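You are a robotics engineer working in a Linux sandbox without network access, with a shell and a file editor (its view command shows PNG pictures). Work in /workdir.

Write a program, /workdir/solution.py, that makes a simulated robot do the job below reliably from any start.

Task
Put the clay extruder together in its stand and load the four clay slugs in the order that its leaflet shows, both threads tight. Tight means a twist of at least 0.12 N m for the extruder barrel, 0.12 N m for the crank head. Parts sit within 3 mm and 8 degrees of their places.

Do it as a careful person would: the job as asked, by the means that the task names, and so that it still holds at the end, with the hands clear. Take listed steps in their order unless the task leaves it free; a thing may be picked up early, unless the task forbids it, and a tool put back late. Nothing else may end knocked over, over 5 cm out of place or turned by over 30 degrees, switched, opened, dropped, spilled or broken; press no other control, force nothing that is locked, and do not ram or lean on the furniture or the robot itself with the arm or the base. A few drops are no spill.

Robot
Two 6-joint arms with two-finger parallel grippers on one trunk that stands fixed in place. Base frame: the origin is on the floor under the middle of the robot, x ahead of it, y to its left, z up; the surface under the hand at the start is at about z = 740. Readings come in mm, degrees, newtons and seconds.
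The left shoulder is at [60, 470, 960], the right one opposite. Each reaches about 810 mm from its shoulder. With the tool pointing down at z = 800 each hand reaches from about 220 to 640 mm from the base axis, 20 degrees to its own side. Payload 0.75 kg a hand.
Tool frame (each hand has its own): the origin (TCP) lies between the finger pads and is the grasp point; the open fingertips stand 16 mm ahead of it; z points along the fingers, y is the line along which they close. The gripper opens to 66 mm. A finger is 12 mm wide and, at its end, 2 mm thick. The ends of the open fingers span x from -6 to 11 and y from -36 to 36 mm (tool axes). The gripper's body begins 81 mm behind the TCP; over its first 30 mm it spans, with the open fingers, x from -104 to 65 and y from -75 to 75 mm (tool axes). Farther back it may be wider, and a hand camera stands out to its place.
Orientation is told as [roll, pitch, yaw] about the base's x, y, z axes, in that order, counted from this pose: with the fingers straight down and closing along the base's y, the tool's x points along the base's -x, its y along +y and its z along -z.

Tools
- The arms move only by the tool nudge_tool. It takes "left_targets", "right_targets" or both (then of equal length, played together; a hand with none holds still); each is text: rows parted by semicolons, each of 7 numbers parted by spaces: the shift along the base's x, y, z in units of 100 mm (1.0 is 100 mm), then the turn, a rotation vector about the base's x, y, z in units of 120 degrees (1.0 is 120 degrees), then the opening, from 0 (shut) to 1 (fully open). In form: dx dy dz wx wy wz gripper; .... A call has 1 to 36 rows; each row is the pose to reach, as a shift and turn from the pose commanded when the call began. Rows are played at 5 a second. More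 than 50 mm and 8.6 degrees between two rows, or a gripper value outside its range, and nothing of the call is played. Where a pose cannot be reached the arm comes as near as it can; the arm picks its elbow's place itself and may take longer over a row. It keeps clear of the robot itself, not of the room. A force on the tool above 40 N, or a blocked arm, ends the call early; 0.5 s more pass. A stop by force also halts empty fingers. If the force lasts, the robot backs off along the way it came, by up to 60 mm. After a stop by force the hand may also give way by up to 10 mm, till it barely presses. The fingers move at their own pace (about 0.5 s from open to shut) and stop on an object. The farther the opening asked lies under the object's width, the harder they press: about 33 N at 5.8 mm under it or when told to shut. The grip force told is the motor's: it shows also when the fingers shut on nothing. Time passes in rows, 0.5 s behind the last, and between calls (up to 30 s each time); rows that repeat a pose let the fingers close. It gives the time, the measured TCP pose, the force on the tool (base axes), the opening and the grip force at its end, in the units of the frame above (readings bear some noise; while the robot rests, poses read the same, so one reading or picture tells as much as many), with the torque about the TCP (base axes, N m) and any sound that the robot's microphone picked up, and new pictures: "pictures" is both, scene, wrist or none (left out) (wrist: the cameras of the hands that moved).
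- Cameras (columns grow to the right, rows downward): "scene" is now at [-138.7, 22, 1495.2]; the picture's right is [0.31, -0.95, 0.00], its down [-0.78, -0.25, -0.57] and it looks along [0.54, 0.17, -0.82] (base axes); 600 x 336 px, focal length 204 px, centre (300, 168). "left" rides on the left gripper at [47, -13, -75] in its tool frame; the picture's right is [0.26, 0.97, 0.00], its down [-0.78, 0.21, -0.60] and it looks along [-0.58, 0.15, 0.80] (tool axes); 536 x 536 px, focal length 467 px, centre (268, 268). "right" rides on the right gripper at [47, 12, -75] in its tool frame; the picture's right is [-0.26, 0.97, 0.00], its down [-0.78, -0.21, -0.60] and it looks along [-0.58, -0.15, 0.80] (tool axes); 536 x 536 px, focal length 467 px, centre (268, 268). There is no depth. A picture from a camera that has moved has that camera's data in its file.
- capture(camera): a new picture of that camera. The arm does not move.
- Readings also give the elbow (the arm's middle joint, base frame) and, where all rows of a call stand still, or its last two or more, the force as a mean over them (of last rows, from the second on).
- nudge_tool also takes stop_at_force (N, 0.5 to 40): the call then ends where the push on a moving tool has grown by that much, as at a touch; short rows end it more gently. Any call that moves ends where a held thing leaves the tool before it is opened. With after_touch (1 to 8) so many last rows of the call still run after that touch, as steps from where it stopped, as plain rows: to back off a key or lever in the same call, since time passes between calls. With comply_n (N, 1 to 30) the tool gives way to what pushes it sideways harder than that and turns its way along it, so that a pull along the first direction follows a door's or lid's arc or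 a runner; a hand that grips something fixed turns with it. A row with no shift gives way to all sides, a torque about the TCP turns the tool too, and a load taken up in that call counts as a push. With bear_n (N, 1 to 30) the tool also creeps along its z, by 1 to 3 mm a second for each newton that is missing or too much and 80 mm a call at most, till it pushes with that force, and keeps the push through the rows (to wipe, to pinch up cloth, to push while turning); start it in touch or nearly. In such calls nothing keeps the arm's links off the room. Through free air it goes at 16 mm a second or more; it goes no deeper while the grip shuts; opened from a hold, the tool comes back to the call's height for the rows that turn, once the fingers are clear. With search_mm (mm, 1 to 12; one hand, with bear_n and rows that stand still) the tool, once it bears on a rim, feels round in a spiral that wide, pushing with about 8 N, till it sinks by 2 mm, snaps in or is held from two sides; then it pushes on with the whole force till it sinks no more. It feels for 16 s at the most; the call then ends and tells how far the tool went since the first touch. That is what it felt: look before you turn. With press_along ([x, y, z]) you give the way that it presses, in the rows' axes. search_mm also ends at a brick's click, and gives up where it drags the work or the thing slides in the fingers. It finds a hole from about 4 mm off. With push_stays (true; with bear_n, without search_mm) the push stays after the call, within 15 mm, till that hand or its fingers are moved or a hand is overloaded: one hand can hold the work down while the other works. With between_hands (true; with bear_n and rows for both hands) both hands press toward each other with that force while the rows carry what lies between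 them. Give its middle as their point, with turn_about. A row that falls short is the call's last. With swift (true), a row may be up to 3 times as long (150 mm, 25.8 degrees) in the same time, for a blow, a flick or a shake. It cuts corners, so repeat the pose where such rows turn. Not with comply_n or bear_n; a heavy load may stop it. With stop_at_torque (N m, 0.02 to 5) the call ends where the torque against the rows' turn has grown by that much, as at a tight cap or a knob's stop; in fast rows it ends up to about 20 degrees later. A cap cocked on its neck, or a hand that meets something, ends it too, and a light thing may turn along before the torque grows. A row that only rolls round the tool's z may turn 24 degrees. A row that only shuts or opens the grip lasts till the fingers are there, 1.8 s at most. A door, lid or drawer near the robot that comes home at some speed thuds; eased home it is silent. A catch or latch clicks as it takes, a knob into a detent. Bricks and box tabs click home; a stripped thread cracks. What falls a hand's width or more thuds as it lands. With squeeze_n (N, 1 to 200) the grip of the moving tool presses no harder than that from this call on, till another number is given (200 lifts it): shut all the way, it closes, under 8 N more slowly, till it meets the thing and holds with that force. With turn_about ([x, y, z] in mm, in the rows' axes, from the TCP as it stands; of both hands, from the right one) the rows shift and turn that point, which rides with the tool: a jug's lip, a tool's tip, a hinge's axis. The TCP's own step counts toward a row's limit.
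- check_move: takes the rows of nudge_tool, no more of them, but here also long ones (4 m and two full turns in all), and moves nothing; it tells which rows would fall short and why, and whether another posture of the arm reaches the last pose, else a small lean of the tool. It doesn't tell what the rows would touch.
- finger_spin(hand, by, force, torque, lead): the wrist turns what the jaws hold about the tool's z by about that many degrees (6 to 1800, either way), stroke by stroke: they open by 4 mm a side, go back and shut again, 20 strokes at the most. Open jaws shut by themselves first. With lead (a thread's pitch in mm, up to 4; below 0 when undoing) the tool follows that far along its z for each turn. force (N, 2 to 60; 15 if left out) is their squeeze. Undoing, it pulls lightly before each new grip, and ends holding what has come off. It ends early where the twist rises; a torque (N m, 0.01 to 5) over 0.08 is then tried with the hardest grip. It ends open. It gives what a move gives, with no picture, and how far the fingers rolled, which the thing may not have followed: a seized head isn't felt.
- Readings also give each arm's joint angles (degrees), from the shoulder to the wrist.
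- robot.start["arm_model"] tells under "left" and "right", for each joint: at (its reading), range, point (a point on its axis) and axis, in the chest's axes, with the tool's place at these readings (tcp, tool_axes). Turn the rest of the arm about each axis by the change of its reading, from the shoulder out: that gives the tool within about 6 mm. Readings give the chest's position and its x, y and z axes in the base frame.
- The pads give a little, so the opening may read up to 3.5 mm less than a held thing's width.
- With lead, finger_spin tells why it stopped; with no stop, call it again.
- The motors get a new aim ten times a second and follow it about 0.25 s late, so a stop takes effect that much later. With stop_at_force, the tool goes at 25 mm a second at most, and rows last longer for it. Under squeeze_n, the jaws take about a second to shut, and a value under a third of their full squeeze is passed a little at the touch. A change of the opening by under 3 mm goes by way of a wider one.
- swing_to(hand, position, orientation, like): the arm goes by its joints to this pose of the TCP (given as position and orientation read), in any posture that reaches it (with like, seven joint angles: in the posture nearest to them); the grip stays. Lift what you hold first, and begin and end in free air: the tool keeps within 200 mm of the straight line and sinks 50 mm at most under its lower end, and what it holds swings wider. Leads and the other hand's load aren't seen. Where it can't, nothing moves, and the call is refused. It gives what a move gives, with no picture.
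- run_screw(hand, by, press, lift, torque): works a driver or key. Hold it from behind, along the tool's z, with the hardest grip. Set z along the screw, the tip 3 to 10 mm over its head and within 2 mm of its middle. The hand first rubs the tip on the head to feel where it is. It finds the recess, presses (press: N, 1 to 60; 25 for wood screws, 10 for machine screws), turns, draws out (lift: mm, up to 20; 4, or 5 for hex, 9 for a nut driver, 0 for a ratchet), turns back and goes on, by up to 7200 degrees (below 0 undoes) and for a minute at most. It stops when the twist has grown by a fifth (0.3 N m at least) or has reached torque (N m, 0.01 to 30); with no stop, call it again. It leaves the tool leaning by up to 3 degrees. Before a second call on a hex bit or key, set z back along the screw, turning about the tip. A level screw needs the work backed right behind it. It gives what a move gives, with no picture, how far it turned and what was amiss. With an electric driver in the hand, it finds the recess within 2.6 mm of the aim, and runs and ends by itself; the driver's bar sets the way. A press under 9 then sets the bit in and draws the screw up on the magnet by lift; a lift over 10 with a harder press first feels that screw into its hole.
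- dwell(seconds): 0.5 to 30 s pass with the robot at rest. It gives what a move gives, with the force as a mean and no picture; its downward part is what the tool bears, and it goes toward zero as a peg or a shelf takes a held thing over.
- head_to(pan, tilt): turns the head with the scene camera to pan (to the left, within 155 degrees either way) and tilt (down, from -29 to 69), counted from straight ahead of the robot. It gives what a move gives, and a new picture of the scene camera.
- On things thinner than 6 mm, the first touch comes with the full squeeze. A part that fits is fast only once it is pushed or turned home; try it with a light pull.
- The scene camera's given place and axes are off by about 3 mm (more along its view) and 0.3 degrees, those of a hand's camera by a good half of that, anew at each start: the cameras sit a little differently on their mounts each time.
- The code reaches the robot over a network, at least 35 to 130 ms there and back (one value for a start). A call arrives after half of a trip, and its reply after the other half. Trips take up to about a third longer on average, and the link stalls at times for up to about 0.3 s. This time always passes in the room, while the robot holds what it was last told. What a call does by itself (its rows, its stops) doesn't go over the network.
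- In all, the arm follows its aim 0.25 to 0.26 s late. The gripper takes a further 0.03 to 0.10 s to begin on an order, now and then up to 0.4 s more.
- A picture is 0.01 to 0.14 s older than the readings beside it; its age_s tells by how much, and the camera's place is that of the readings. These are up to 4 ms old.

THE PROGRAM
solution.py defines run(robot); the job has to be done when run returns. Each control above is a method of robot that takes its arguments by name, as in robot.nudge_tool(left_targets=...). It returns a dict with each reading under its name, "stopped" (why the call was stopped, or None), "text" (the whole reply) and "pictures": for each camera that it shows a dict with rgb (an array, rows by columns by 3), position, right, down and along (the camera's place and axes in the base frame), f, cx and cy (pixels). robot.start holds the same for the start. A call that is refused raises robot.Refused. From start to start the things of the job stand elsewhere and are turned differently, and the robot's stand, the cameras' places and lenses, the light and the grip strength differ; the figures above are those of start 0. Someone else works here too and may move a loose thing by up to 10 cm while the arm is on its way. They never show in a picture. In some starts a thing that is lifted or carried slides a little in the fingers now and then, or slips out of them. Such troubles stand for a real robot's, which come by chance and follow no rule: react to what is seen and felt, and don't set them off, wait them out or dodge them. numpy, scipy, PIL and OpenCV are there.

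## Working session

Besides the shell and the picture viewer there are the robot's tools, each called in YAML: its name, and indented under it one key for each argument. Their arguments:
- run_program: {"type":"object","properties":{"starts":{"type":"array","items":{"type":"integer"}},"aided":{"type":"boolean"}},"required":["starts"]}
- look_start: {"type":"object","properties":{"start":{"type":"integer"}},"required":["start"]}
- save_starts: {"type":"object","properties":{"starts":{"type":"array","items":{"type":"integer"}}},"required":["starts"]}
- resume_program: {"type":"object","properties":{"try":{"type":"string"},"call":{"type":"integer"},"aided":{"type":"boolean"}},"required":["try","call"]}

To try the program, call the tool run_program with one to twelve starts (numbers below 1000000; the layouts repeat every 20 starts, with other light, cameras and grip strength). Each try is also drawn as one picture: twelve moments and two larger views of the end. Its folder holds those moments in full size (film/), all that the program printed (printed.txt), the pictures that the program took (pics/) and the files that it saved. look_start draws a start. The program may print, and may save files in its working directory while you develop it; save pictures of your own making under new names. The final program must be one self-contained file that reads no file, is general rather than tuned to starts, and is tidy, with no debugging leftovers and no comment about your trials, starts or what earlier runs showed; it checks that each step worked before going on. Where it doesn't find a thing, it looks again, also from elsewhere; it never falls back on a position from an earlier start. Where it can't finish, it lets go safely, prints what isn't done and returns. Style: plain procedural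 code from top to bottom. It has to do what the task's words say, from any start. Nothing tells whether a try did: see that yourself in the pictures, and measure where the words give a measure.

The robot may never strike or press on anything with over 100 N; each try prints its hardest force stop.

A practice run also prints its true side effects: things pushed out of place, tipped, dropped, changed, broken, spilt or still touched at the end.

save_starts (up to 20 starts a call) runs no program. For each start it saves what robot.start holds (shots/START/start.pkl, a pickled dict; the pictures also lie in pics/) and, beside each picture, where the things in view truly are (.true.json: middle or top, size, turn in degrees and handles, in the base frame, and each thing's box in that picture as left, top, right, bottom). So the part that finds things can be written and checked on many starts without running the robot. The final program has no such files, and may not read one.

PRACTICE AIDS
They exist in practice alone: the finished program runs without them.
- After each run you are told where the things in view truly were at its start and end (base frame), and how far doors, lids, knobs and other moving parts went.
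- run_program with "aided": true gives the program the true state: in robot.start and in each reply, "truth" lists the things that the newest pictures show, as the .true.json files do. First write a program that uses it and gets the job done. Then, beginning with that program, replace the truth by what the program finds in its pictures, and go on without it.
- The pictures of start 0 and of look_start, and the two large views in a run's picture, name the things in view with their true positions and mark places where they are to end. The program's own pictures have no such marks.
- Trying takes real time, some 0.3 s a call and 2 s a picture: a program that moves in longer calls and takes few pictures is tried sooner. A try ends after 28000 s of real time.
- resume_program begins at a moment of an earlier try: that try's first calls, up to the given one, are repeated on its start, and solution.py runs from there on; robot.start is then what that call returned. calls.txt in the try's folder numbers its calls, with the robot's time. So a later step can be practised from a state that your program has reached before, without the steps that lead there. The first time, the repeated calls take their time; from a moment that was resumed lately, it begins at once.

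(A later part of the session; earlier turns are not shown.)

```bash
cd /workdir && ls dev dev/src && wc -l dev/src/*.py && cat dev/src/65_check.py
```

```text
dev:
an1.py
an10.py
an11.py
an12.py
an13.py
an14.py
an15.py
an16.py
an18.py
an18b.py
an19.py
an2.py
an20.py
an21.py
an22.py
an23.py
an24.py
an25.py
an26.py
an27.py
an3.py
an30.py
an31.py
an32.pkl
an32.py
an33.py
an34.py
an35.py
an36.py
an37.py
an38.py
an4.py
an40.py
an41.pkl
an41.py
an42.py
an43.py
an44.py
an5.py
an50.py
an51.py
an52.py
an53.py
an54.py
an55.py
an6.py
an7.py
an8.py
an9.py
build.py
calfit.py
calib.pkl
calls.py
cj.py
cl.py
crop.py
dbg.py
dr.py
e1.py
e2.py
e3.py
e4.py
e_survey.py
ed.py
exp1.py
exp2.py
exp3.py
fing.py
fingerfit.py
kin.py
lg.sh
mont.py
ov.py
p30.py
p31.py
p32.py
p33.py
p34.py
p35.py
p36.py
p37.py
p38.py
p48.py
p49.py
p50.py
p51.py
p52.py
p53.py
partfit.py
partfit2.py
pics.py
plot.py
shapefit.py
show.py
src
src_v1
src_v2
src_v3
src_v4
standfit.py
standfit2.py
standposes.pkl
sum.py
t.py
t_drop.py
t_leaf.py
t_plan.py
t_plan2.py
t_scene.py
t_spot.py
table.py
vis0.py
x1.py
x2.py
x_ck.py
x_drop.py
x_drop3.py
x_res.py
x_settle.py
zoom.py
zoom2.py

dev/src:
00_head.py
10_parts.py
20_fit.py
25_spot.py
30_arm.py
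35_clear.py
40_see.py
50_find.py
60_handle.py
65_check.py
70_screw.py
80_run.py
   99 dev/src/00_head.py
   66 dev/src/10_parts.py
  143 dev/src/20_fit.py
  144 dev/src/25_spot.py
  216 dev/src/30_arm.py
  114 dev/src/35_clear.py
  137 dev/src/40_see.py
  227 dev/src/50_find.py
  323 dev/src/60_handle.py
  127 dev/src/65_check.py
  108 dev/src/70_screw.py
   91 dev/src/80_run.py
 1795 total


# ---------------------------------------------------------------- checking what was put in

FINGERTIPS = (0, 3, 16)
# How red and how blue the bore looks against the stand's plate, by the part that is uppermost in it.
BORE_TINTS = dict(nozzle=(-0.35, 0.55), die=(0.19, 0.07), white=(0.19, 0.07), black=(0.19, 0.07), purple=(0.19, 0.31),
                  pink=(0.58, 0.25), piston=(0.38, -0.76))


def take_back(job, name):
    """Note that a part is not in its place in the stand after all."""
    job["seats"].pop(name, None)
    job["put_in"].remove(name)
    job["fallen"].add(name)
    job["places"][name] = job["stand"]


def measure_seat(job, arm, name):
    """The pose of the uppermost part in a picture from the side, and how far it is over its seat and out of true."""
    part, (R, p) = PARTS[name], job["seats"][name]
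    R_stand, p_stand = job["stand"]
    others = {other: pose for other, pose in job["seats"].items() if other != name}
    below = placed(assembly(dict(seats=others)), R.T, -R.T @ p)
    planes = below["planes"] + part["shape"]["planes"]
    turns = range(0, part["period"], 15) if part["period"] else [0]
    wobble = 0.2 if "twist" in part else 2
    spread = [0.2, 0.2, 2, wobble, wobble, 8 if part["period"] else 0]
    for swing in (0, 50, -50):
        view = look_at(job, arm, p_stand + p + UP * min(part["height"] / 2, 15), 210, swing, 16)
        if not view:
            continue
        base = best_fit(view, dict(below, planes=planes), [(R_stand @ R, p_stand + p + shift) for shift in SHIFTS],
                        [3, 3, 3, 1, 1, 1.5], 16)
        starts = [(base["R"] @ turn(UP * angle), base["p"] + UP * z) for z in (0, 3, 6, 9) for angle in turns]
        fit = best_fit(view, dict(part["shape"], planes=planes), starts, spread, 0)
        if min(base["share"], fit["share"]) > 0.6:
            return (fit["R"], fit["p"]), (fit["p"] - base["p"])[2] + p[2] - part["seat"], lean(base["R"].T @ fit["R"])
    take_back(job, name)
    raise Trouble(f"{called(name)} doesn't show in the stand")


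def check_nozzle(job, arm):
    """See that the nozzle is down in its socket."""
    _, height, angle = measure_seat(job, arm, "nozzle")
    if height > 2.5 or angle > 5:
        take_back(job, "nozzle")
        raise Trouble("the nozzle is not down in its socket")


def ring_share(view, ring):
    """How much of a ring shows as an edge."""
    pixels = project(view, ring)
    normals = pixels - pixels.mean(0)
    offsets, clear = edge_profiles(view, pixels, normals / np.linalg.norm(normals, axis=1)[:, None], 3)
    return (clear * (np.abs(offsets) < 0.7)).max(1).mean()


def blue_round(view, entry):
    """The points of a ring on the die's seat, about its middle, and how blue each of them looks."""
    ring = loop(0.4 * PARTS["die"]["width"], 0)[:-1]
    red, _, blue = seen_at(view, view["smooth"], entry + ring - UP * 9).T + 8
    return ring, np.log(blue / red)


def lies_square(view, name, R, entry, clear):
    """Whether a loose part lies square in the bore: the die hides all the blue under it, others show a round rim."""
    if name == "die":
        return np.ptp(blue_round(view, entry)[1]) < 0.45
    rims = [loop(PARTS[name]["width"] / 2, -depth) @ R.T + entry for depth in range(6, 90, 2)]
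    return max(ring_share(view, rim) for rim in rims) > clear


def where_to_push(view, name, entry):
    """The point, from the mouth's middle, to which the fingertips push a stuck part: a tilted die on its high side."""
    if name != "die":
        return -3 * UP
    ring, blue = blue_round(view, entry)
    return turn(UP * heading(blue @ ring)) @ [-5.5, 0, -10]


def lies_on_rim(job, arm, name):
    """Whether a loose part stands or lies level on the mouth, so that pushing it cannot help."""
    pose = perched(job, arm, name)
    return bool(pose) and abs(wrapped(lean(pose[0]), 90)) < 15 and middle_of(name, *pose)[2] > mouth_place(job)[2]


def poke(job, arm, goal, hardest):
    """Push what has stuck in the mouth down with the shut fingertips, towards this point from the mouth's middle."""
    entry = mouth_place(job)
    solids, points = obstacles(job, entry), hand_points(FULL_OPENING)
    choices = [(*best_yaw(arm, FINGERTIPS, solids, points, job["stand"][0], entry + UP * 25, tilt, 0), tilt)
               for tilt in range(0, 45, 4)]
    _, yaw, tilt = max(choices, key=lambda choice: choice[0] - choice[2] / 8)
    travel(job, arm, *lifted(arm, grip_pose(FINGERTIPS, entry + UP * 35, yaw, tilt)))
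    entry = measure_mouth(job, look(job, arm))[1]
    set_fingers(job, arm, 0, squeeze_n=10)
    steer(job, arm, *grip_pose(FINGERTIPS, entry + np.append(goal[:2], 20), yaw, tilt), 1.0, 3)
    press_down(job, arm, *grip_pose(FINGERTIPS, entry + goal, yaw, tilt), hardest)
    rise(job, arm, 32 - goal[2])
    set_fingers(job, arm, FULL_OPENING)


def shows_in_bore(job, view, name, entry):
    """Whether the bore has about the colour that it takes on from this part."""
    rings = np.vstack([loop(share * PARTS[name]["width"], -10) for share in (0.325, 0.38, 0.435)])
    bore, plate = (seen_at(view, view["smooth"], points) for points in (entry + rings, job["stand"][1] + loop(45, 14)))
    seen = tints_of(bore, np.median(plate, axis=0)).mean(0)[:2]
    gaps = {other: np.linalg.norm(seen - tint) for other, tint in BORE_TINTS.items()}
    return gaps[name] <= 1.5 * min(gaps.values())


def check_inside(job, arm, name):
    """See from above that a loose part lies square down in the bore, and help it down where it has stuck."""
    for clear in (0.42, 0.33, 0.27, 0.27):
        view = look_down(job, arm, mouth_place(job))
        R, entry = measure_mouth(job, view)
        square = lies_square(view, name, R, entry, clear)
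        if square or not lies_square(view, name, R, entry, 0.27) and lies_on_rim(job, arm, name):
            break
        poke(job, arm, where_to_push(view, name, entry), 8 if name == "die" else 4)
    if not square:
        take_back(job, name)
        raise Trouble(f"{called(name)} is stuck in the mouth")
    if not shows_in_bore(job, view, name, entry):
        take_back(job, name)
        raise Trouble(f"{called(name)} doesn't show in the bore")
```

```bash
cd /workdir && cat dev/src/80_run.py dev/src/70_screw.py
```

```text
# ---------------------------------------------------------------- the job

def note_loss(job, arm):
    """Note that the load has left the fingers. Over the mouth it may have dropped in, which the step's check shows."""
    name = arm["load"]["name"]
    R, p = tool_pose(arm)
    place = np.append((R @ arm["load"]["p"] + p)[:2], TABLE)
    job["fallen"].add(name)
    if at_stand(job, place):
        note_put_in(job, arm)
    else:
        job["places"][name] = np.eye(3), place
    arm["load"] = None


def recover(job):
    """Put back what a hand still holds, and bring the hands up into free air. Shut fingers may be in a bore."""
    for arm in job["arms"]:
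        with contextlib.suppress(Trouble):
            if arm["load"] and holds(arm):
                set_down(job, arm, *arm["load"]["origin"])
        if arm["load"]:
            note_loss(job, arm)
        with contextlib.suppress(Trouble):
            if arm["opening"] < 2:
                rise(job, arm, 30)
            if arm["asked"] < FULL_OPENING or arm["read"][1][2] < LOWEST_LOOK:
                let_go(job, arm, 70)


def find_upright(job, name):
    """Find a part, and stand it up if it has fallen over."""
    for _ in range(5):
        look_for(job, name)
        if lean(job["places"][name][0]) < 12:
            return
        turn_over(job, name)
    raise Trouble(f"{called(name)} does not stay upright")


def fetch(job, name):
    """Find a part, pick it up and put it into the stand."""
    find_upright(job, name)
    choice = plan(job, name)
    arm = take_turn(job, choice["arm"])
    pick(job, arm, name, PARTS[name]["grip"], choice["R"])
    put_in(job, arm, name)


def add_part(job, name):
    """Do the leaflet's step for one part and check it; try again where something goes wrong."""
    for _ in range(6):
        try:
            if name not in job["put_in"]:
                fetch(job, name)
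            if name == "nozzle":
                check_nozzle(job, job["working"])
            elif "twist" in PARTS[name]:
                screw(job, name)
            else:
                check_inside(job, job["working"], name)
            return
        except Trouble as trouble:
            print(f"Trouble with {called(name)}: {trouble}")
            recover(job)
    raise Trouble(f"{called(name)} could not be put in its place")


def run(robot):
    """Do the leaflet's steps in their order, then take both hands clear."""
    job = dict(robot=robot, arms=[new_arm(robot.start, side) for side in ("left", "right")], working=None,
               stand=None, clutter=[], places={}, put_in=[], seats={}, fallen=set())
    to_do = ["nozzle", "die", "barrel", "slugs", "piston", "crank"]
    try:
        for arm in job["arms"]:
            take_over(job, arm)
        survey(job)
        calibrate(job)
        to_do[3:4] = job["order"]
        while to_do:
            add_part(job, to_do[0])
            del to_do[0]
        print("The extruder is put together and loaded, and both threads are tight.")
    except (Trouble, robot.Refused) as trouble:
        print(f"Stopped, because {trouble}. Not done: {', '.join(map(called, to_do))}.")
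        recover(job)
    for arm in job["arms"]:
        with contextlib.suppress(Trouble):
            park(job, arm)


# ---------------------------------------------------------------- screwing

PITCH = 1.5
# Twists as they are felt, in N m. The joints' friction alone may feel like 0.11, and a weak grip slips at 0.24.
# On its seat, a thread's twist grows by about 0.04 with each step of a stroke.
RISING, FIRM, HARD = 0.11, 0.16, 0.3
BEARING = 3.5  # N
BAR_PLAY = 22.0  # how far the crank's bar may be turned from the middle of the gap between the fingers


def plan_strokes(job, name):
    """Choose the arm and the least tilt that allow good strokes round the stand's axis, and their range of yaws."""
    foot = job["stand"][1] + job["seats"][name][1]
    plans = []
    for arm, tilt in itertools.product(job["arms"], range(0, 37, 4)):
        middle = outward(arm, foot)
        sweep = next((angle for angle in range(0, 155, 2) for side in (-1, 1)
                      if slack(arm, *grip_pose(PARTS[name]["twist"], foot, middle + side * angle, tilt)) < 0), 155) - 2
        enough = 95 - BAR_PLAY if name == "crank" else 60
        plans.append((min(sweep, enough) - tilt / 20 + sweep / 1000, arm, tilt, (middle - sweep, middle + sweep)))
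    return max(plans, key=lambda plan: plan[0])[1:]


def first_yaw(name, R, yaws):
    """The yaw at which the next stroke begins, with the part turned as R."""
    if name != "crank":
        return yaws[1]
    bar = yaws[1] + BAR_PLAY - (yaws[1] + BAR_PLAY - heading(R[:, 1])) % 180
    return min(yaws[1], bar if bar > yaws[0] + 60 else bar + BAR_PLAY)


def twist_felt(arm):
    """The twist that resists a clockwise turn, from the torque about the tool's axis and the lag of the hand's roll."""
    axis = arm["read"][0][:, 2]
    told = -np.dot(arm["reply"][arm["side"] + "_torque"], axis)
    lag = inverse(arm, *arm["aim"])[5] - inverse(arm, *arm["read"])[5] - 0.3
    return (told + STIFFNESS[5] * lag) / 2 / -axis[2]


def is_tight(felt, openings):
    """Whether the last steps' twists show a tight thread. One that pries the fingers apart is all the grip can give."""
    pried = (openings[-1] - min(openings[-4:]) > 0.25 and max(felt[-3:]) > FIRM
             and sum(twist > RISING for twist in felt[-4:]) > 2)
    return pried or felt[-1] > HARD or sum(twist > FIRM for twist in felt[-9:]) > 4


def is_slipping(felt, openings):
    """Whether the grip has given way. Turned on from here, the part would roll out from between the pads."""
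    return max(felt[-3:]) > FIRM and (felt[-1] < max(felt[-3:]) - 0.1 or openings[-1] < max(openings[-3:]) - 0.4)


def stroke(job, arm, name, angle, felt):
    """Turn the gripped part clockwise by up to this angle, adding each step's twist to `felt`. Tells if it got tight.

    The hand bears down on the part, the harder the more it rises, so that it cannot draw anything out of the stand.
    """
    R, p = tool_pose(arm)
    axis = p + R @ [PARTS[name]["twist"][1], 0, PARTS[name]["twist"][2]]
    way = [(turn(-UP * turned) @ R, axis + turn(-UP * turned) @ (p - axis) - UP * PITCH * turned / 360)
           for turned in np.arange(4, angle + 1, 4)]
    openings, heights = [arm["opening"]], []
    while way:
        count = 1 if max(felt[-2:]) > RISING else 3
        heights.append(tool_pose(arm)[1][2])
        press = min(BEARING + heights[-1] - min(heights), 9.0)
        move(job, arm, [command_for(arm, joints_for(arm, *pose), 0.0, press) for pose in way[:count]])
        del way[:count]
        if twist_felt(arm) > RISING:
            move(job, arm, [arm["aim"]] * 3)
        felt.append(twist_felt(arm))
        openings.append(arm["opening"])
        if is_tight(felt, openings):
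            return True
        if len(openings) > 3 and is_slipping(felt, openings):
            break
    return False


def screw(job, name):
    """Screw a part home, stroke by stroke, till it is tight and down on its seat."""
    part = PARTS[name]
    arm, tilt, yaws = plan_strokes(job, name)
    take_turn(job, arm)
    R_stand, p_stand = job["stand"]
    R, foot = R_stand @ job["seats"][name][0], p_stand + job["seats"][name][1]
    felt = [0.0]
    for _ in range(18):
        gripping = grip_pose(part["twist"], foot, first_yaw(name, R, yaws), tilt)
        travel(job, arm, *over(arm, name, part["twist"], *gripping), FULL_OPENING)
        fit = fit_part(look(job, arm), name, R, foot, 3, 16, any_turn=True)
        if fit["share"] < 0.5:
            R, foot = measure_seat(job, arm, name)[0]
            continue
        R, foot = fit["R"], fit["p"]
        yaw = first_yaw(name, R, yaws)
        close_in(job, arm, name, *grip_pose(part["twist"], foot, yaw, tilt), 3.0)
        shut_on(job, arm, name)
        tight = stroke(job, arm, name, yaw - yaws[0], felt)
        R = turn(UP * (heading(tool_pose(arm)[0][:, 1]) - 90 - yaw)) @ R
        job["seats"][name] = R_stand.T @ R, UP * part["seat" if tight else "rest"]
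        let_go(job, arm, above_grip(name, "twist"))
        if tight:
            if measure_seat(job, arm, name)[1] > 2.8:
                raise Trouble(f"{called(name)} is hard to turn before it is down")
            return
    raise Trouble(f"{called(name)} does not get tight")
```

```bash
cd /workdir && cat dev/src/00_head.py dev/src/10_parts.py dev/src/30_arm.py
```

```text
"""Put the clay extruder together in its stand, load the slugs, and tighten both threads.

Lengths are in mm and angles in degrees. A pose is a rotation matrix R and a position p.
The arms are soft and their readings are off, so every target is measured with the hand's own
camera, by fitting the known shapes to its picture, and the hand is then steered to it in small steps.
"""
import contextlib
import itertools

import cv2
import numpy as np
from scipy.spatial import ConvexHull
from scipy.spatial.transform import Rotation

TABLE = 740.0
UP = np.array([0.0, 0.0, 1.0])
DOWN = np.diag([-1.0, 1.0, -1.0])


class Trouble(Exception):
    """A step did not work."""


# ---------------------------------------------------------------- geometry

def turn(vector):
    """The rotation matrix of a rotation vector."""
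    return cv2.Rodrigues(np.radians(np.asarray(vector, float)))[0]


def turn_of(matrix):
    """The rotation vector of a rotation matrix."""
    return Rotation.from_matrix(matrix).as_rotvec(degrees=True)


def heading(vector):
    """The angle of a vector's first two coordinates."""
    return np.degrees(np.arctan2(vector[1], vector[0]))


def lean(R):
    """The angle between a frame's z axis and the vertical."""
    return np.degrees(np.arccos(np.clip(R[2, 2], -1, 1)))


def wrapped(angle, period=360.0):
    """The angle less the nearest multiple of the period."""
    return (angle + period / 2) % period - period / 2


def pointing(yaw, tilt):
    """A tool orientation: fingers down, swung forward by tilt, then turned about the vertical by yaw."""
    return turn(UP * yaw) @ turn([0, -tilt, 0]) @ DOWN


def loop(radius, z, sides=36):
    """A closed level polygon round the z axis; with six sides, its flats face along x."""
    angles = (np.arange(sides + 1) + 0.5) * 2 * np.pi / sides
    radius = radius / np.cos(np.pi / sides) if sides == 6 else radius
    return np.c_[radius * np.cos(angles), radius * np.sin(angles), np.full(sides + 1, float(z))]


def lathe(profile, sides=36):
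    """The corners of a convex solid with this profile of (radius, height) pairs."""
    return np.vstack([loop(radius, z, sides)[:-1] for radius, z in profile])


def cylinder(radius, low, high, bevel=0.0, sides=36):
    """The corners of an upright cylinder or prism with bevelled ends."""
    return lathe([(radius - bevel, low), (radius, low + bevel), (radius, high - bevel), (radius - bevel, high)], sides)


def box(low, high, bevel=0.0):
    """The corners of a box with bevelled edges."""
    signs = np.array(list(itertools.product((-1, 1), repeat=3)))
    middle, half = (np.array(high) + low) / 2, (np.array(high) - low) / 2
    return np.vstack([middle + signs * (half - bevel + bevel * axis) for axis in np.eye(3)])


def make_shape(solids, creases=(), sunk=0.0):
    """A shape: convex solids, and lines on them that show as edges, up to `sunk` below their tops."""
    lowered = [np.c_[points[:, :2], np.minimum(points[:, 2], points[:, 2].max() - sunk)] for points in solids]
    planes = [np.unique(ConvexHull(points).equations.round(4), axis=0) for points in lowered]
    return dict(solids=list(solids), creases=list(creases), planes=planes)


def placed(shape, R, p):
    """A shape turned by R and then shifted by p."""
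    return dict(solids=[points @ R.T + p for points in shape["solids"]],
                creases=[points @ R.T + p for points in shape["creases"]],
                planes=[np.c_[faces[:, :3] @ R.T, faces[:, 3] - faces[:, :3] @ R.T @ p] for faces in shape["planes"]])


def raised(shape, z):
    return placed(shape, np.eye(3), UP * z)


def joined(shapes):
    return {key: [item for shape in shapes for item in shape[key]] for key in ("solids", "creases", "planes")}


# ---------------------------------------------------------------- the things of the job

STAND = make_shape([box([-54.6, -75, -1.1], [54.6, 75, 13.9], 1.4), lathe([(23.1, 35.8), (23.1, 50.75)], 6),
                    box([22, -14, 13], [46.6, 14, 51], 2)],
                   [loop(17.85, 50.75, 6), loop(16.4, 49.6, 6), loop(23.1, 50.75, 6)], 1.6)
NOZZLE = make_shape([cylinder(15.87, 0, 18, 0.9, 6)], [loop(13.05, 16.7), loop(14.3, 18), loop(7.2, 0)], 1.5)
DIE = make_shape([cylinder(12.3, 0, 4, 0.7)], [loop(2.7, 4, 4)], 0.5)
BARREL = make_shape([cylinder(12.6, 0, 85, 0.7), cylinder(14.9, 50.2, 68.6)], [loop(11.2, 85), loop(14.9, 68.6)], 1.0)
SLUG = make_shape([cylinder(9.2, 0, 15, 1.2)], [loop(9.1, 13.9)], 0.7)
PISTON = make_shape([cylinder(9.3, 0, 16, 1.0)], [loop(8.4, 16)], 1.2)
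CRANK = make_shape([cylinder(16.87, 0, 18.2, 1.0), cylinder(3.95, 17, 70, 0, 16), cylinder(6.4, 66.4, 79.4, 0.8, 20)]
                   + [cylinder(*size)[:, [0, 2, 1]] + UP * 73 for size in
                      ((2.65, -30, 30, 0, 12), (4.8, 27.6, 37, 1, 16), (4.8, -37, -27.6, 1, 16))])

# The leaflet's frame has its origin in the middle of its foot. A place on it is (0, to the left, up the page).
PAGE = turn([0, 30, 0])
LEAFLET = make_shape([box([0, -210, 2], [1, 210, 305]) @ PAGE.T],
                     [np.array([[0, -106, 17], [0, -197, 17], [0, -197, 84], [0, -106, 84], [0, -106, 17]]) @ PAGE.T])
SLUG_ICONS = [(0, left, 175) for left in (110, 10, -90, -190)]

# Colours as tints: the logarithms of red to green, blue to green and brightness, against the background.
TINTS = dict(purple=(0.24, 0.73, -0.2), pink=(0.8, 0.5, -0.12), white=(0.09, 0.08, 0.3), black=(0, 0.03, -0.5),
             brass=(0.21, -0.47, -0.22), blue=(-0.48, 0.52, -0.4), brown=(0.31, -0.08, -0.33),
             teal=(-0.09, 0.06, -0.07), steel=(0.1, 0.11, 0))
SLUG_COLOURS = ("purple", "white", "pink", "black")

# What else may stand about: something small, and the neighbours' leaflets on both sides of the job's own.
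SMALL_THING = cylinder(13, 0, 17)
NEIGHBOURS = make_shape([box([0, y, 0], [60, y + 500, 305]) @ PAGE.T for y in (-780, 280)])

# The block that carries the robot's arms hangs over the near edge of the table, and shades a strip of it.
BASE_EDGE, BASE_TOP, SHADE_EDGE = 172.0, 835.0, 220.0
BASE = make_shape([box([-200, -600, 0], [BASE_EDGE, 600, BASE_TOP])])

# marks: what shows from afar, as (colour or None for any, height, radius, weight).
# body: the height of the middle of its thickest piece. looks: the colours that this piece may seem to have.
# grip: the height on the part that goes between the pads, and where that lies in the tool's frame (x, z).
# twist: the same for screwing the part in. width: its width at the grip. squeeze and weight are in N.
# period: the pads may close along the part's x axis and at every multiple of this angle from it; 0 for any angle.
# entering: how deep it is lowered into the mouth, the least depth that shows it went in, and how hard it is pressed.
# rest, seat: the height of its foot over the table when it is put in, and when it is home; loose parts have neither.
PARTS = {
    "nozzle": dict(shape=NOZZLE, height=18, width=32, grip=(10, 3, 16), period=60, squeeze=30, weight=0.2,
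                   entering=(7.5, 4, 2), rest=42, seat=42, body=9, looks=["blue"], marks=[("blue", 11, 18, 1.0)]),
    "die": dict(shape=DIE, height=4, width=24.6, grip=(-0.3, 3, 16), period=0, squeeze=15, weight=0.1,
                entering=(0, 0, 0), body=2, looks=["steel", "white"], marks=[("brown", 3, 26, 1.6)]),
    "barrel": dict(shape=BARREL, height=85, width=25.2, grip=(24, 3, 10), twist=(59, 0, 5), period=0, squeeze=35,
                   weight=0.4, entering=(6, 2, 1), rest=55.5, seat=50.7, body=59, looks=["black"],
                   marks=[("black", 55, 14, 0.7), (None, 84, 12, 0.3), (None, 8, 13, 0.5), (None, -25, 10, -0.3)]),
    "piston": dict(shape=PISTON, height=16, width=18.6, grip=(8.5, 3, 16), period=0, squeeze=20, weight=0.3,
                   entering=(5.5, 2.5, 1), body=8, looks=["brass"], marks=[("brass", 9, 11, 1.0)]),
    "crank": dict(shape=CRANK, height=79, width=34, grip=(10, 3, 11), twist=(9, 0, 11), period=180, squeeze=35,
                  weight=0.5, entering=(6, 2, 1), rest=130, seat=125.5, body=9, looks=["blue"],
                  marks=[("blue", 9, 18, 0.8), (None, 45, 5, 0.5), (None, 73, 8, 0.3)]),
}
PARTS.update({colour: dict(shape=SLUG, height=15, width=18.4, grip=(8, 3, 16), period=0, squeeze=12, weight=0.1,
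                           entering=(5.5, 2.5, 1), body=7.5, looks=[colour], marks=[(colour, 9, 11, 1.0)])
              for colour in SLUG_COLOURS})
TALL_PARTS = ("crank", "barrel")


def called(name):
    """What a part is called in messages."""
    return f"the {name} slug" if name in SLUG_COLOURS else f"the {name}"


# ---------------------------------------------------------------- the arms

JOINT_AXES = np.eye(3)[[2, 1, 1, 0, 1, 0]]
LINK_TO_TOOL = np.array([[0.0, 0.0, 1.0], [0.0, 1.0, 0.0], [-1.0, 0.0, 0.0]])
STIFFNESS = np.array([1.4, 1.4, 2.5, 0.5, 0.7, 0.25])  # of the joints, in N m a degree
FULL_OPENING = 66.0
HAND_BOX = box([-58, -75, -205], [65, 75, -50])


def new_arm(start, side):
    """What is known of an arm: its build, its calibration, its last readings and orders, and its load."""
    model = start["arm_model"][side]
    shoulder, elbow, wrist, tool = (np.array(point) for point in
                                    (model["point"][1], model["point"][3], model["point"][5], model["tcp"]))
    lengths = np.linalg.norm([elbow - shoulder, wrist - elbow, tool - wrist], axis=1)
    arm = dict(side=side, shoulder=shoulder + start["chest position"], lengths=lengths, offsets=np.zeros(6),
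               trim=np.zeros(6), asked=FULL_OPENING, width=0.0, camera=None, load=None, aim=None)
    take_readings(arm, start)
    return arm


def take_readings(arm, reply):
    side = arm["side"]
    R = Rotation.from_euler("xyz", reply[side + "_orientation"], degrees=True).as_matrix() @ DOWN
    arm.update(read=(R, np.array(reply[side + "_position"])), opening=reply[side + "_opening"], reply=reply)


def forward(arm, angles):
    """The tool's pose at these joint angles, and how it changes with each of them."""
    upper, fore, hand = arm["lengths"]
    R, p, axes, points = np.eye(3), arm["shoulder"], [], []
    for angle, axis, length in zip(angles, JOINT_AXES, (0, upper, fore, 0, hand, 0)):
        axes.append(R @ axis)
        points.append(p)
        R = R @ turn(axis * angle)
        p = p + R[:, 0] * length
    return R @ LINK_TO_TOOL, p, np.vstack([np.radians(np.cross(axes, p - points)).T, np.transpose(axes)])


def inverse(arm, R, p):
    """The joint angles for a pose, elbow up: swing, shoulder, elbow, forearm roll, wrist, hand roll."""
    upper, fore, hand = arm["lengths"]
    wrist = p - hand * R[:, 2] - arm["shoulder"]
    reach = np.linalg.norm(wrist)
    cosines = [(a * a + reach ** 2 - b * b) / (2 * a * reach) for a, b in ((upper, fore), (fore, upper))]
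    at_shoulder, at_wrist = np.degrees(np.arccos(np.clip(cosines, -1, 1)))
    slope = np.degrees(np.arcsin(wrist[2] / reach))
    rest = turn([0, slope - at_wrist, 0]) @ turn(-UP * heading(wrist)) @ R @ LINK_TO_TOOL.T
    return np.array([heading(wrist), -slope - at_shoulder, at_shoulder + at_wrist, heading([-rest[2, 0], rest[1, 0]]),
                     np.degrees(np.arccos(np.clip(rest[0, 0], -1, 1))), heading([rest[0, 2], rest[0, 1]])])


def error_at(arm, R, p):
    """How far the tool truly lies from this reading: a shift and a rotation vector."""
    error = forward(arm, inverse(arm, R, p))[2] @ arm["offsets"]
    return error[:3], error[3:]


def tool_pose(arm):
    """The tool's true pose, as far as the calibration tells it."""
    R, p = arm["read"]
    shift, twist = error_at(arm, R, p)
    return turn(twist) @ R, p + shift


def joints_for(arm, R, p):
    """The joint readings at which the tool truly has this pose."""
    shift, twist = error_at(arm, R, p)
    return inverse(arm, turn(-twist) @ R, p - shift)


def trunk_room(arm, R, p):
    """How far the hand keeps in front of the robot's own base, or above it."""
    if p[0] > 400:
        return np.inf
    R, p, _ = forward(arm, joints_for(arm, R, p))
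    return max((HAND_BOX @ R.T + p)[:, 0].min() - 152, p[2] - 890)


def slack(arm, R, p):
    """How far a pose keeps off the base and full stretch (mm), a straight wrist and the joints' limits (degrees)."""
    _, shoulder, elbow, forearm, wrist, hand = inverse(arm, R, p)
    spare = arm["lengths"][:2].sum() - np.linalg.norm(p - arm["lengths"][2] * R[:, 2] - arm["shoulder"])
    return min(-12 - shoulder, spare / 2 - 3, 150 - elbow, 85 - abs(forearm), wrist - 18, 120 - wrist, 168 - abs(hand),
               trunk_room(arm, R, p))


def command_for(arm, angles, senses=0.0, press=0.0):
    """The pose to command for these joint readings, while the joints move in these senses (-1, 0 or 1).

    It makes up for sag, friction and the load's weight, and has the tool press down so hard (N).
    """
    R, p, jacobian = forward(arm, angles)
    lever = np.linalg.norm((p - 100 * R[:, 2] - arm["shoulder"])[:2]) / 1000
    sag = np.array([0, 3.26 * lever - 0.16, 0.33, 0, 0, 0])
    friction = np.array([0.16, 0.48 + 1.59 * lever, 0.5, 0.15, 0.27, 0.16])
    lift = (PARTS[arm["load"]["name"]]["weight"] if arm["load"] else 0.0) - press
    bending = lift * np.degrees(jacobian[2]) / 1000 / STIFFNESS
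    return forward(arm, angles - sag + senses * friction + bending + arm["trim"])[:2]


def take_over(job, arm):
    """Have the arm hold the pose that it has, or one just above. After this its commanded pose is known exactly."""
    robot, side = job["robot"], arm["side"]
    arm["trim"] = np.zeros(6)
    for lift in (0, 15, 40):
        R, p = command_for(arm, inverse(arm, *lifted(arm, arm["read"], arm["read"][1][2] + lift)))
        orientation = Rotation.from_matrix(R @ DOWN).as_euler("xyz", degrees=True)
        try:
            take_readings(arm, robot.swing_to(hand=side, position=p.tolist(), orientation=orientation.tolist(),
                                              like=list(arm["reply"][side + "_joint angles"])))
        except robot.Refused:
            continue
        arm["aim"] = R, p
        return
    raise Trouble(f"the {side} arm doesn't take its orders")


def play(job, arm, poses, opening=None, **options):
    """Command the tool through these poses, one a row. Gives why the robot stopped, or None."""
    arm["asked"] = arm["asked"] if opening is None else min(opening, FULL_OPENING)
    for first in range(0, len(poses), 36):
        R_aim, p_aim = arm["aim"]
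        rows = [[*(p - p_aim) / 100, *turn_of(R @ R_aim.T) / 120, arm["asked"] / FULL_OPENING]
                for R, p in poses[first:first + 36]]
        targets = {arm["side"] + "_targets": "; ".join(" ".join(f"{value:.6f}" for value in row) for row in rows)}
        try:
            reply = job["robot"].nudge_tool(**targets, **options)
        except job["robot"].Refused as refusal:
            return str(refusal)
        take_readings(arm, reply)
        if reply["stopped"] or "out of reach" in reply["text"]:
            take_over(job, arm)
            return reply["stopped"] or "out of reach"
        arm["aim"] = poses[first + len(rows) - 1]
    return None


def move(job, arm, poses, opening=None, **options):
    """Play poses where nothing should stop the arm."""
    stopped = play(job, arm, poses, opening, **options)
    if stopped:
        raise Trouble(f"the {arm['side']} arm was stopped: {stopped}")


def spaced(pose_at, step):
    """Poses along a way from 0 to 1, eased at both ends, at most `step` mm and 8 degrees apart."""
    count = 1
    while True:
        shares = np.linspace(0, 1, count + 1)
        poses = [pose_at(share) for share in 0.4 * shares + 0.6 * shares ** 2 * (3 - 2 * shares)]
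        longest = max(max(np.linalg.norm(q - p) / step, np.linalg.norm(turn_of(S @ R.T)) / 8)
                      for (R, p), (S, q) in zip(poses, poses[1:]))
        if longest <= 1:
            return poses[1:]
        count = int(count * longest) + 1


def straight(start, end, step=30.0):
    """The poses of a straight way between two poses."""
    twist = turn_of(end[0] @ start[0].T)
    return spaced(lambda share: (turn(twist * share) @ start[0], start[1] + (end[1] - start[1]) * share), step)


def by_joints(arm, start, end, step=45.0):
    """The poses of a way on which all joints turn evenly."""
    first, last = inverse(arm, *start), inverse(arm, *end)
    return spaced(lambda share: forward(arm, first + (last - first) * share)[:2], step)


def commands(arm, way, press=0.0):
    """The poses to command so that the tool truly goes through those of a way, and then rests without creeping."""
    last, senses, poses = inverse(arm, *arm["read"]), np.zeros(6), [arm["aim"]]
    for pose in way:
        angles = joints_for(arm, *pose)
        moving = np.abs(angles - last) > 0.06
        senses[moving], last[moving] = np.sign(angles - last)[moving], angles[moving]
        poses += straight(poses[-1], command_for(arm, angles, senses, press), 48.0)
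    poses += poses[-1:] + straight(poses[-1], command_for(arm, angles, 0.0, press), 48.0)
    return poses[1:] + poses[-1:] * 2


def glide(job, arm, R, p, step=12.0, press=0.0):
    """Move the tool straight to a pose."""
    move(job, arm, commands(arm, straight(tool_pose(arm), (R, p), step), press))


def steer(job, arm, R, p, near=1.0, level=1.5):
    """Move the tool to a pose in free air, and correct it till it is within `near` sideways and `level` in height.

    Where the joints' friction makes it jump to and fro, more and more is allowed.
    """
    miss = np.zeros(3)
    for attempt in range(14):
        R_now, p_now = tool_pose(arm)
        before, miss = miss, p - p_now
        off = max(np.linalg.norm(miss[:2]) / near, abs(miss[2]) / level, np.linalg.norm(turn_of(R @ R_now.T)) / near)
        if off < max(1, 0.4 + attempt / 7):
            return
        if attempt > 1 and max(np.linalg.norm(miss[:2]), -miss[2]) > 8 and np.linalg.norm(miss - before) < 2:
            raise Trouble(f"something is in the {arm['side']} hand's way")
        glide(job, arm, R, p)
        arm["trim"] = arm["trim"] + 0.4 * (joints_for(arm, R, p) - inverse(arm, *arm["read"]))


def press_down(job, arm, R, p, hardest):
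    """Lower the tool to a pose, pressing up to so hard (N) where it meets something. Gives how far above it stays."""
    press, gap = 0.0, tool_pose(arm)[1][2] - p[2]
    while press <= hardest and gap > 0.8:
        glide(job, arm, R, p + UP * max(gap - 4, 0), 2.0, press)
        before, gap = gap, tool_pose(arm)[1][2] - p[2]
        if before - gap < 0.7:
            press += max(0.5, press)
    return gap
```

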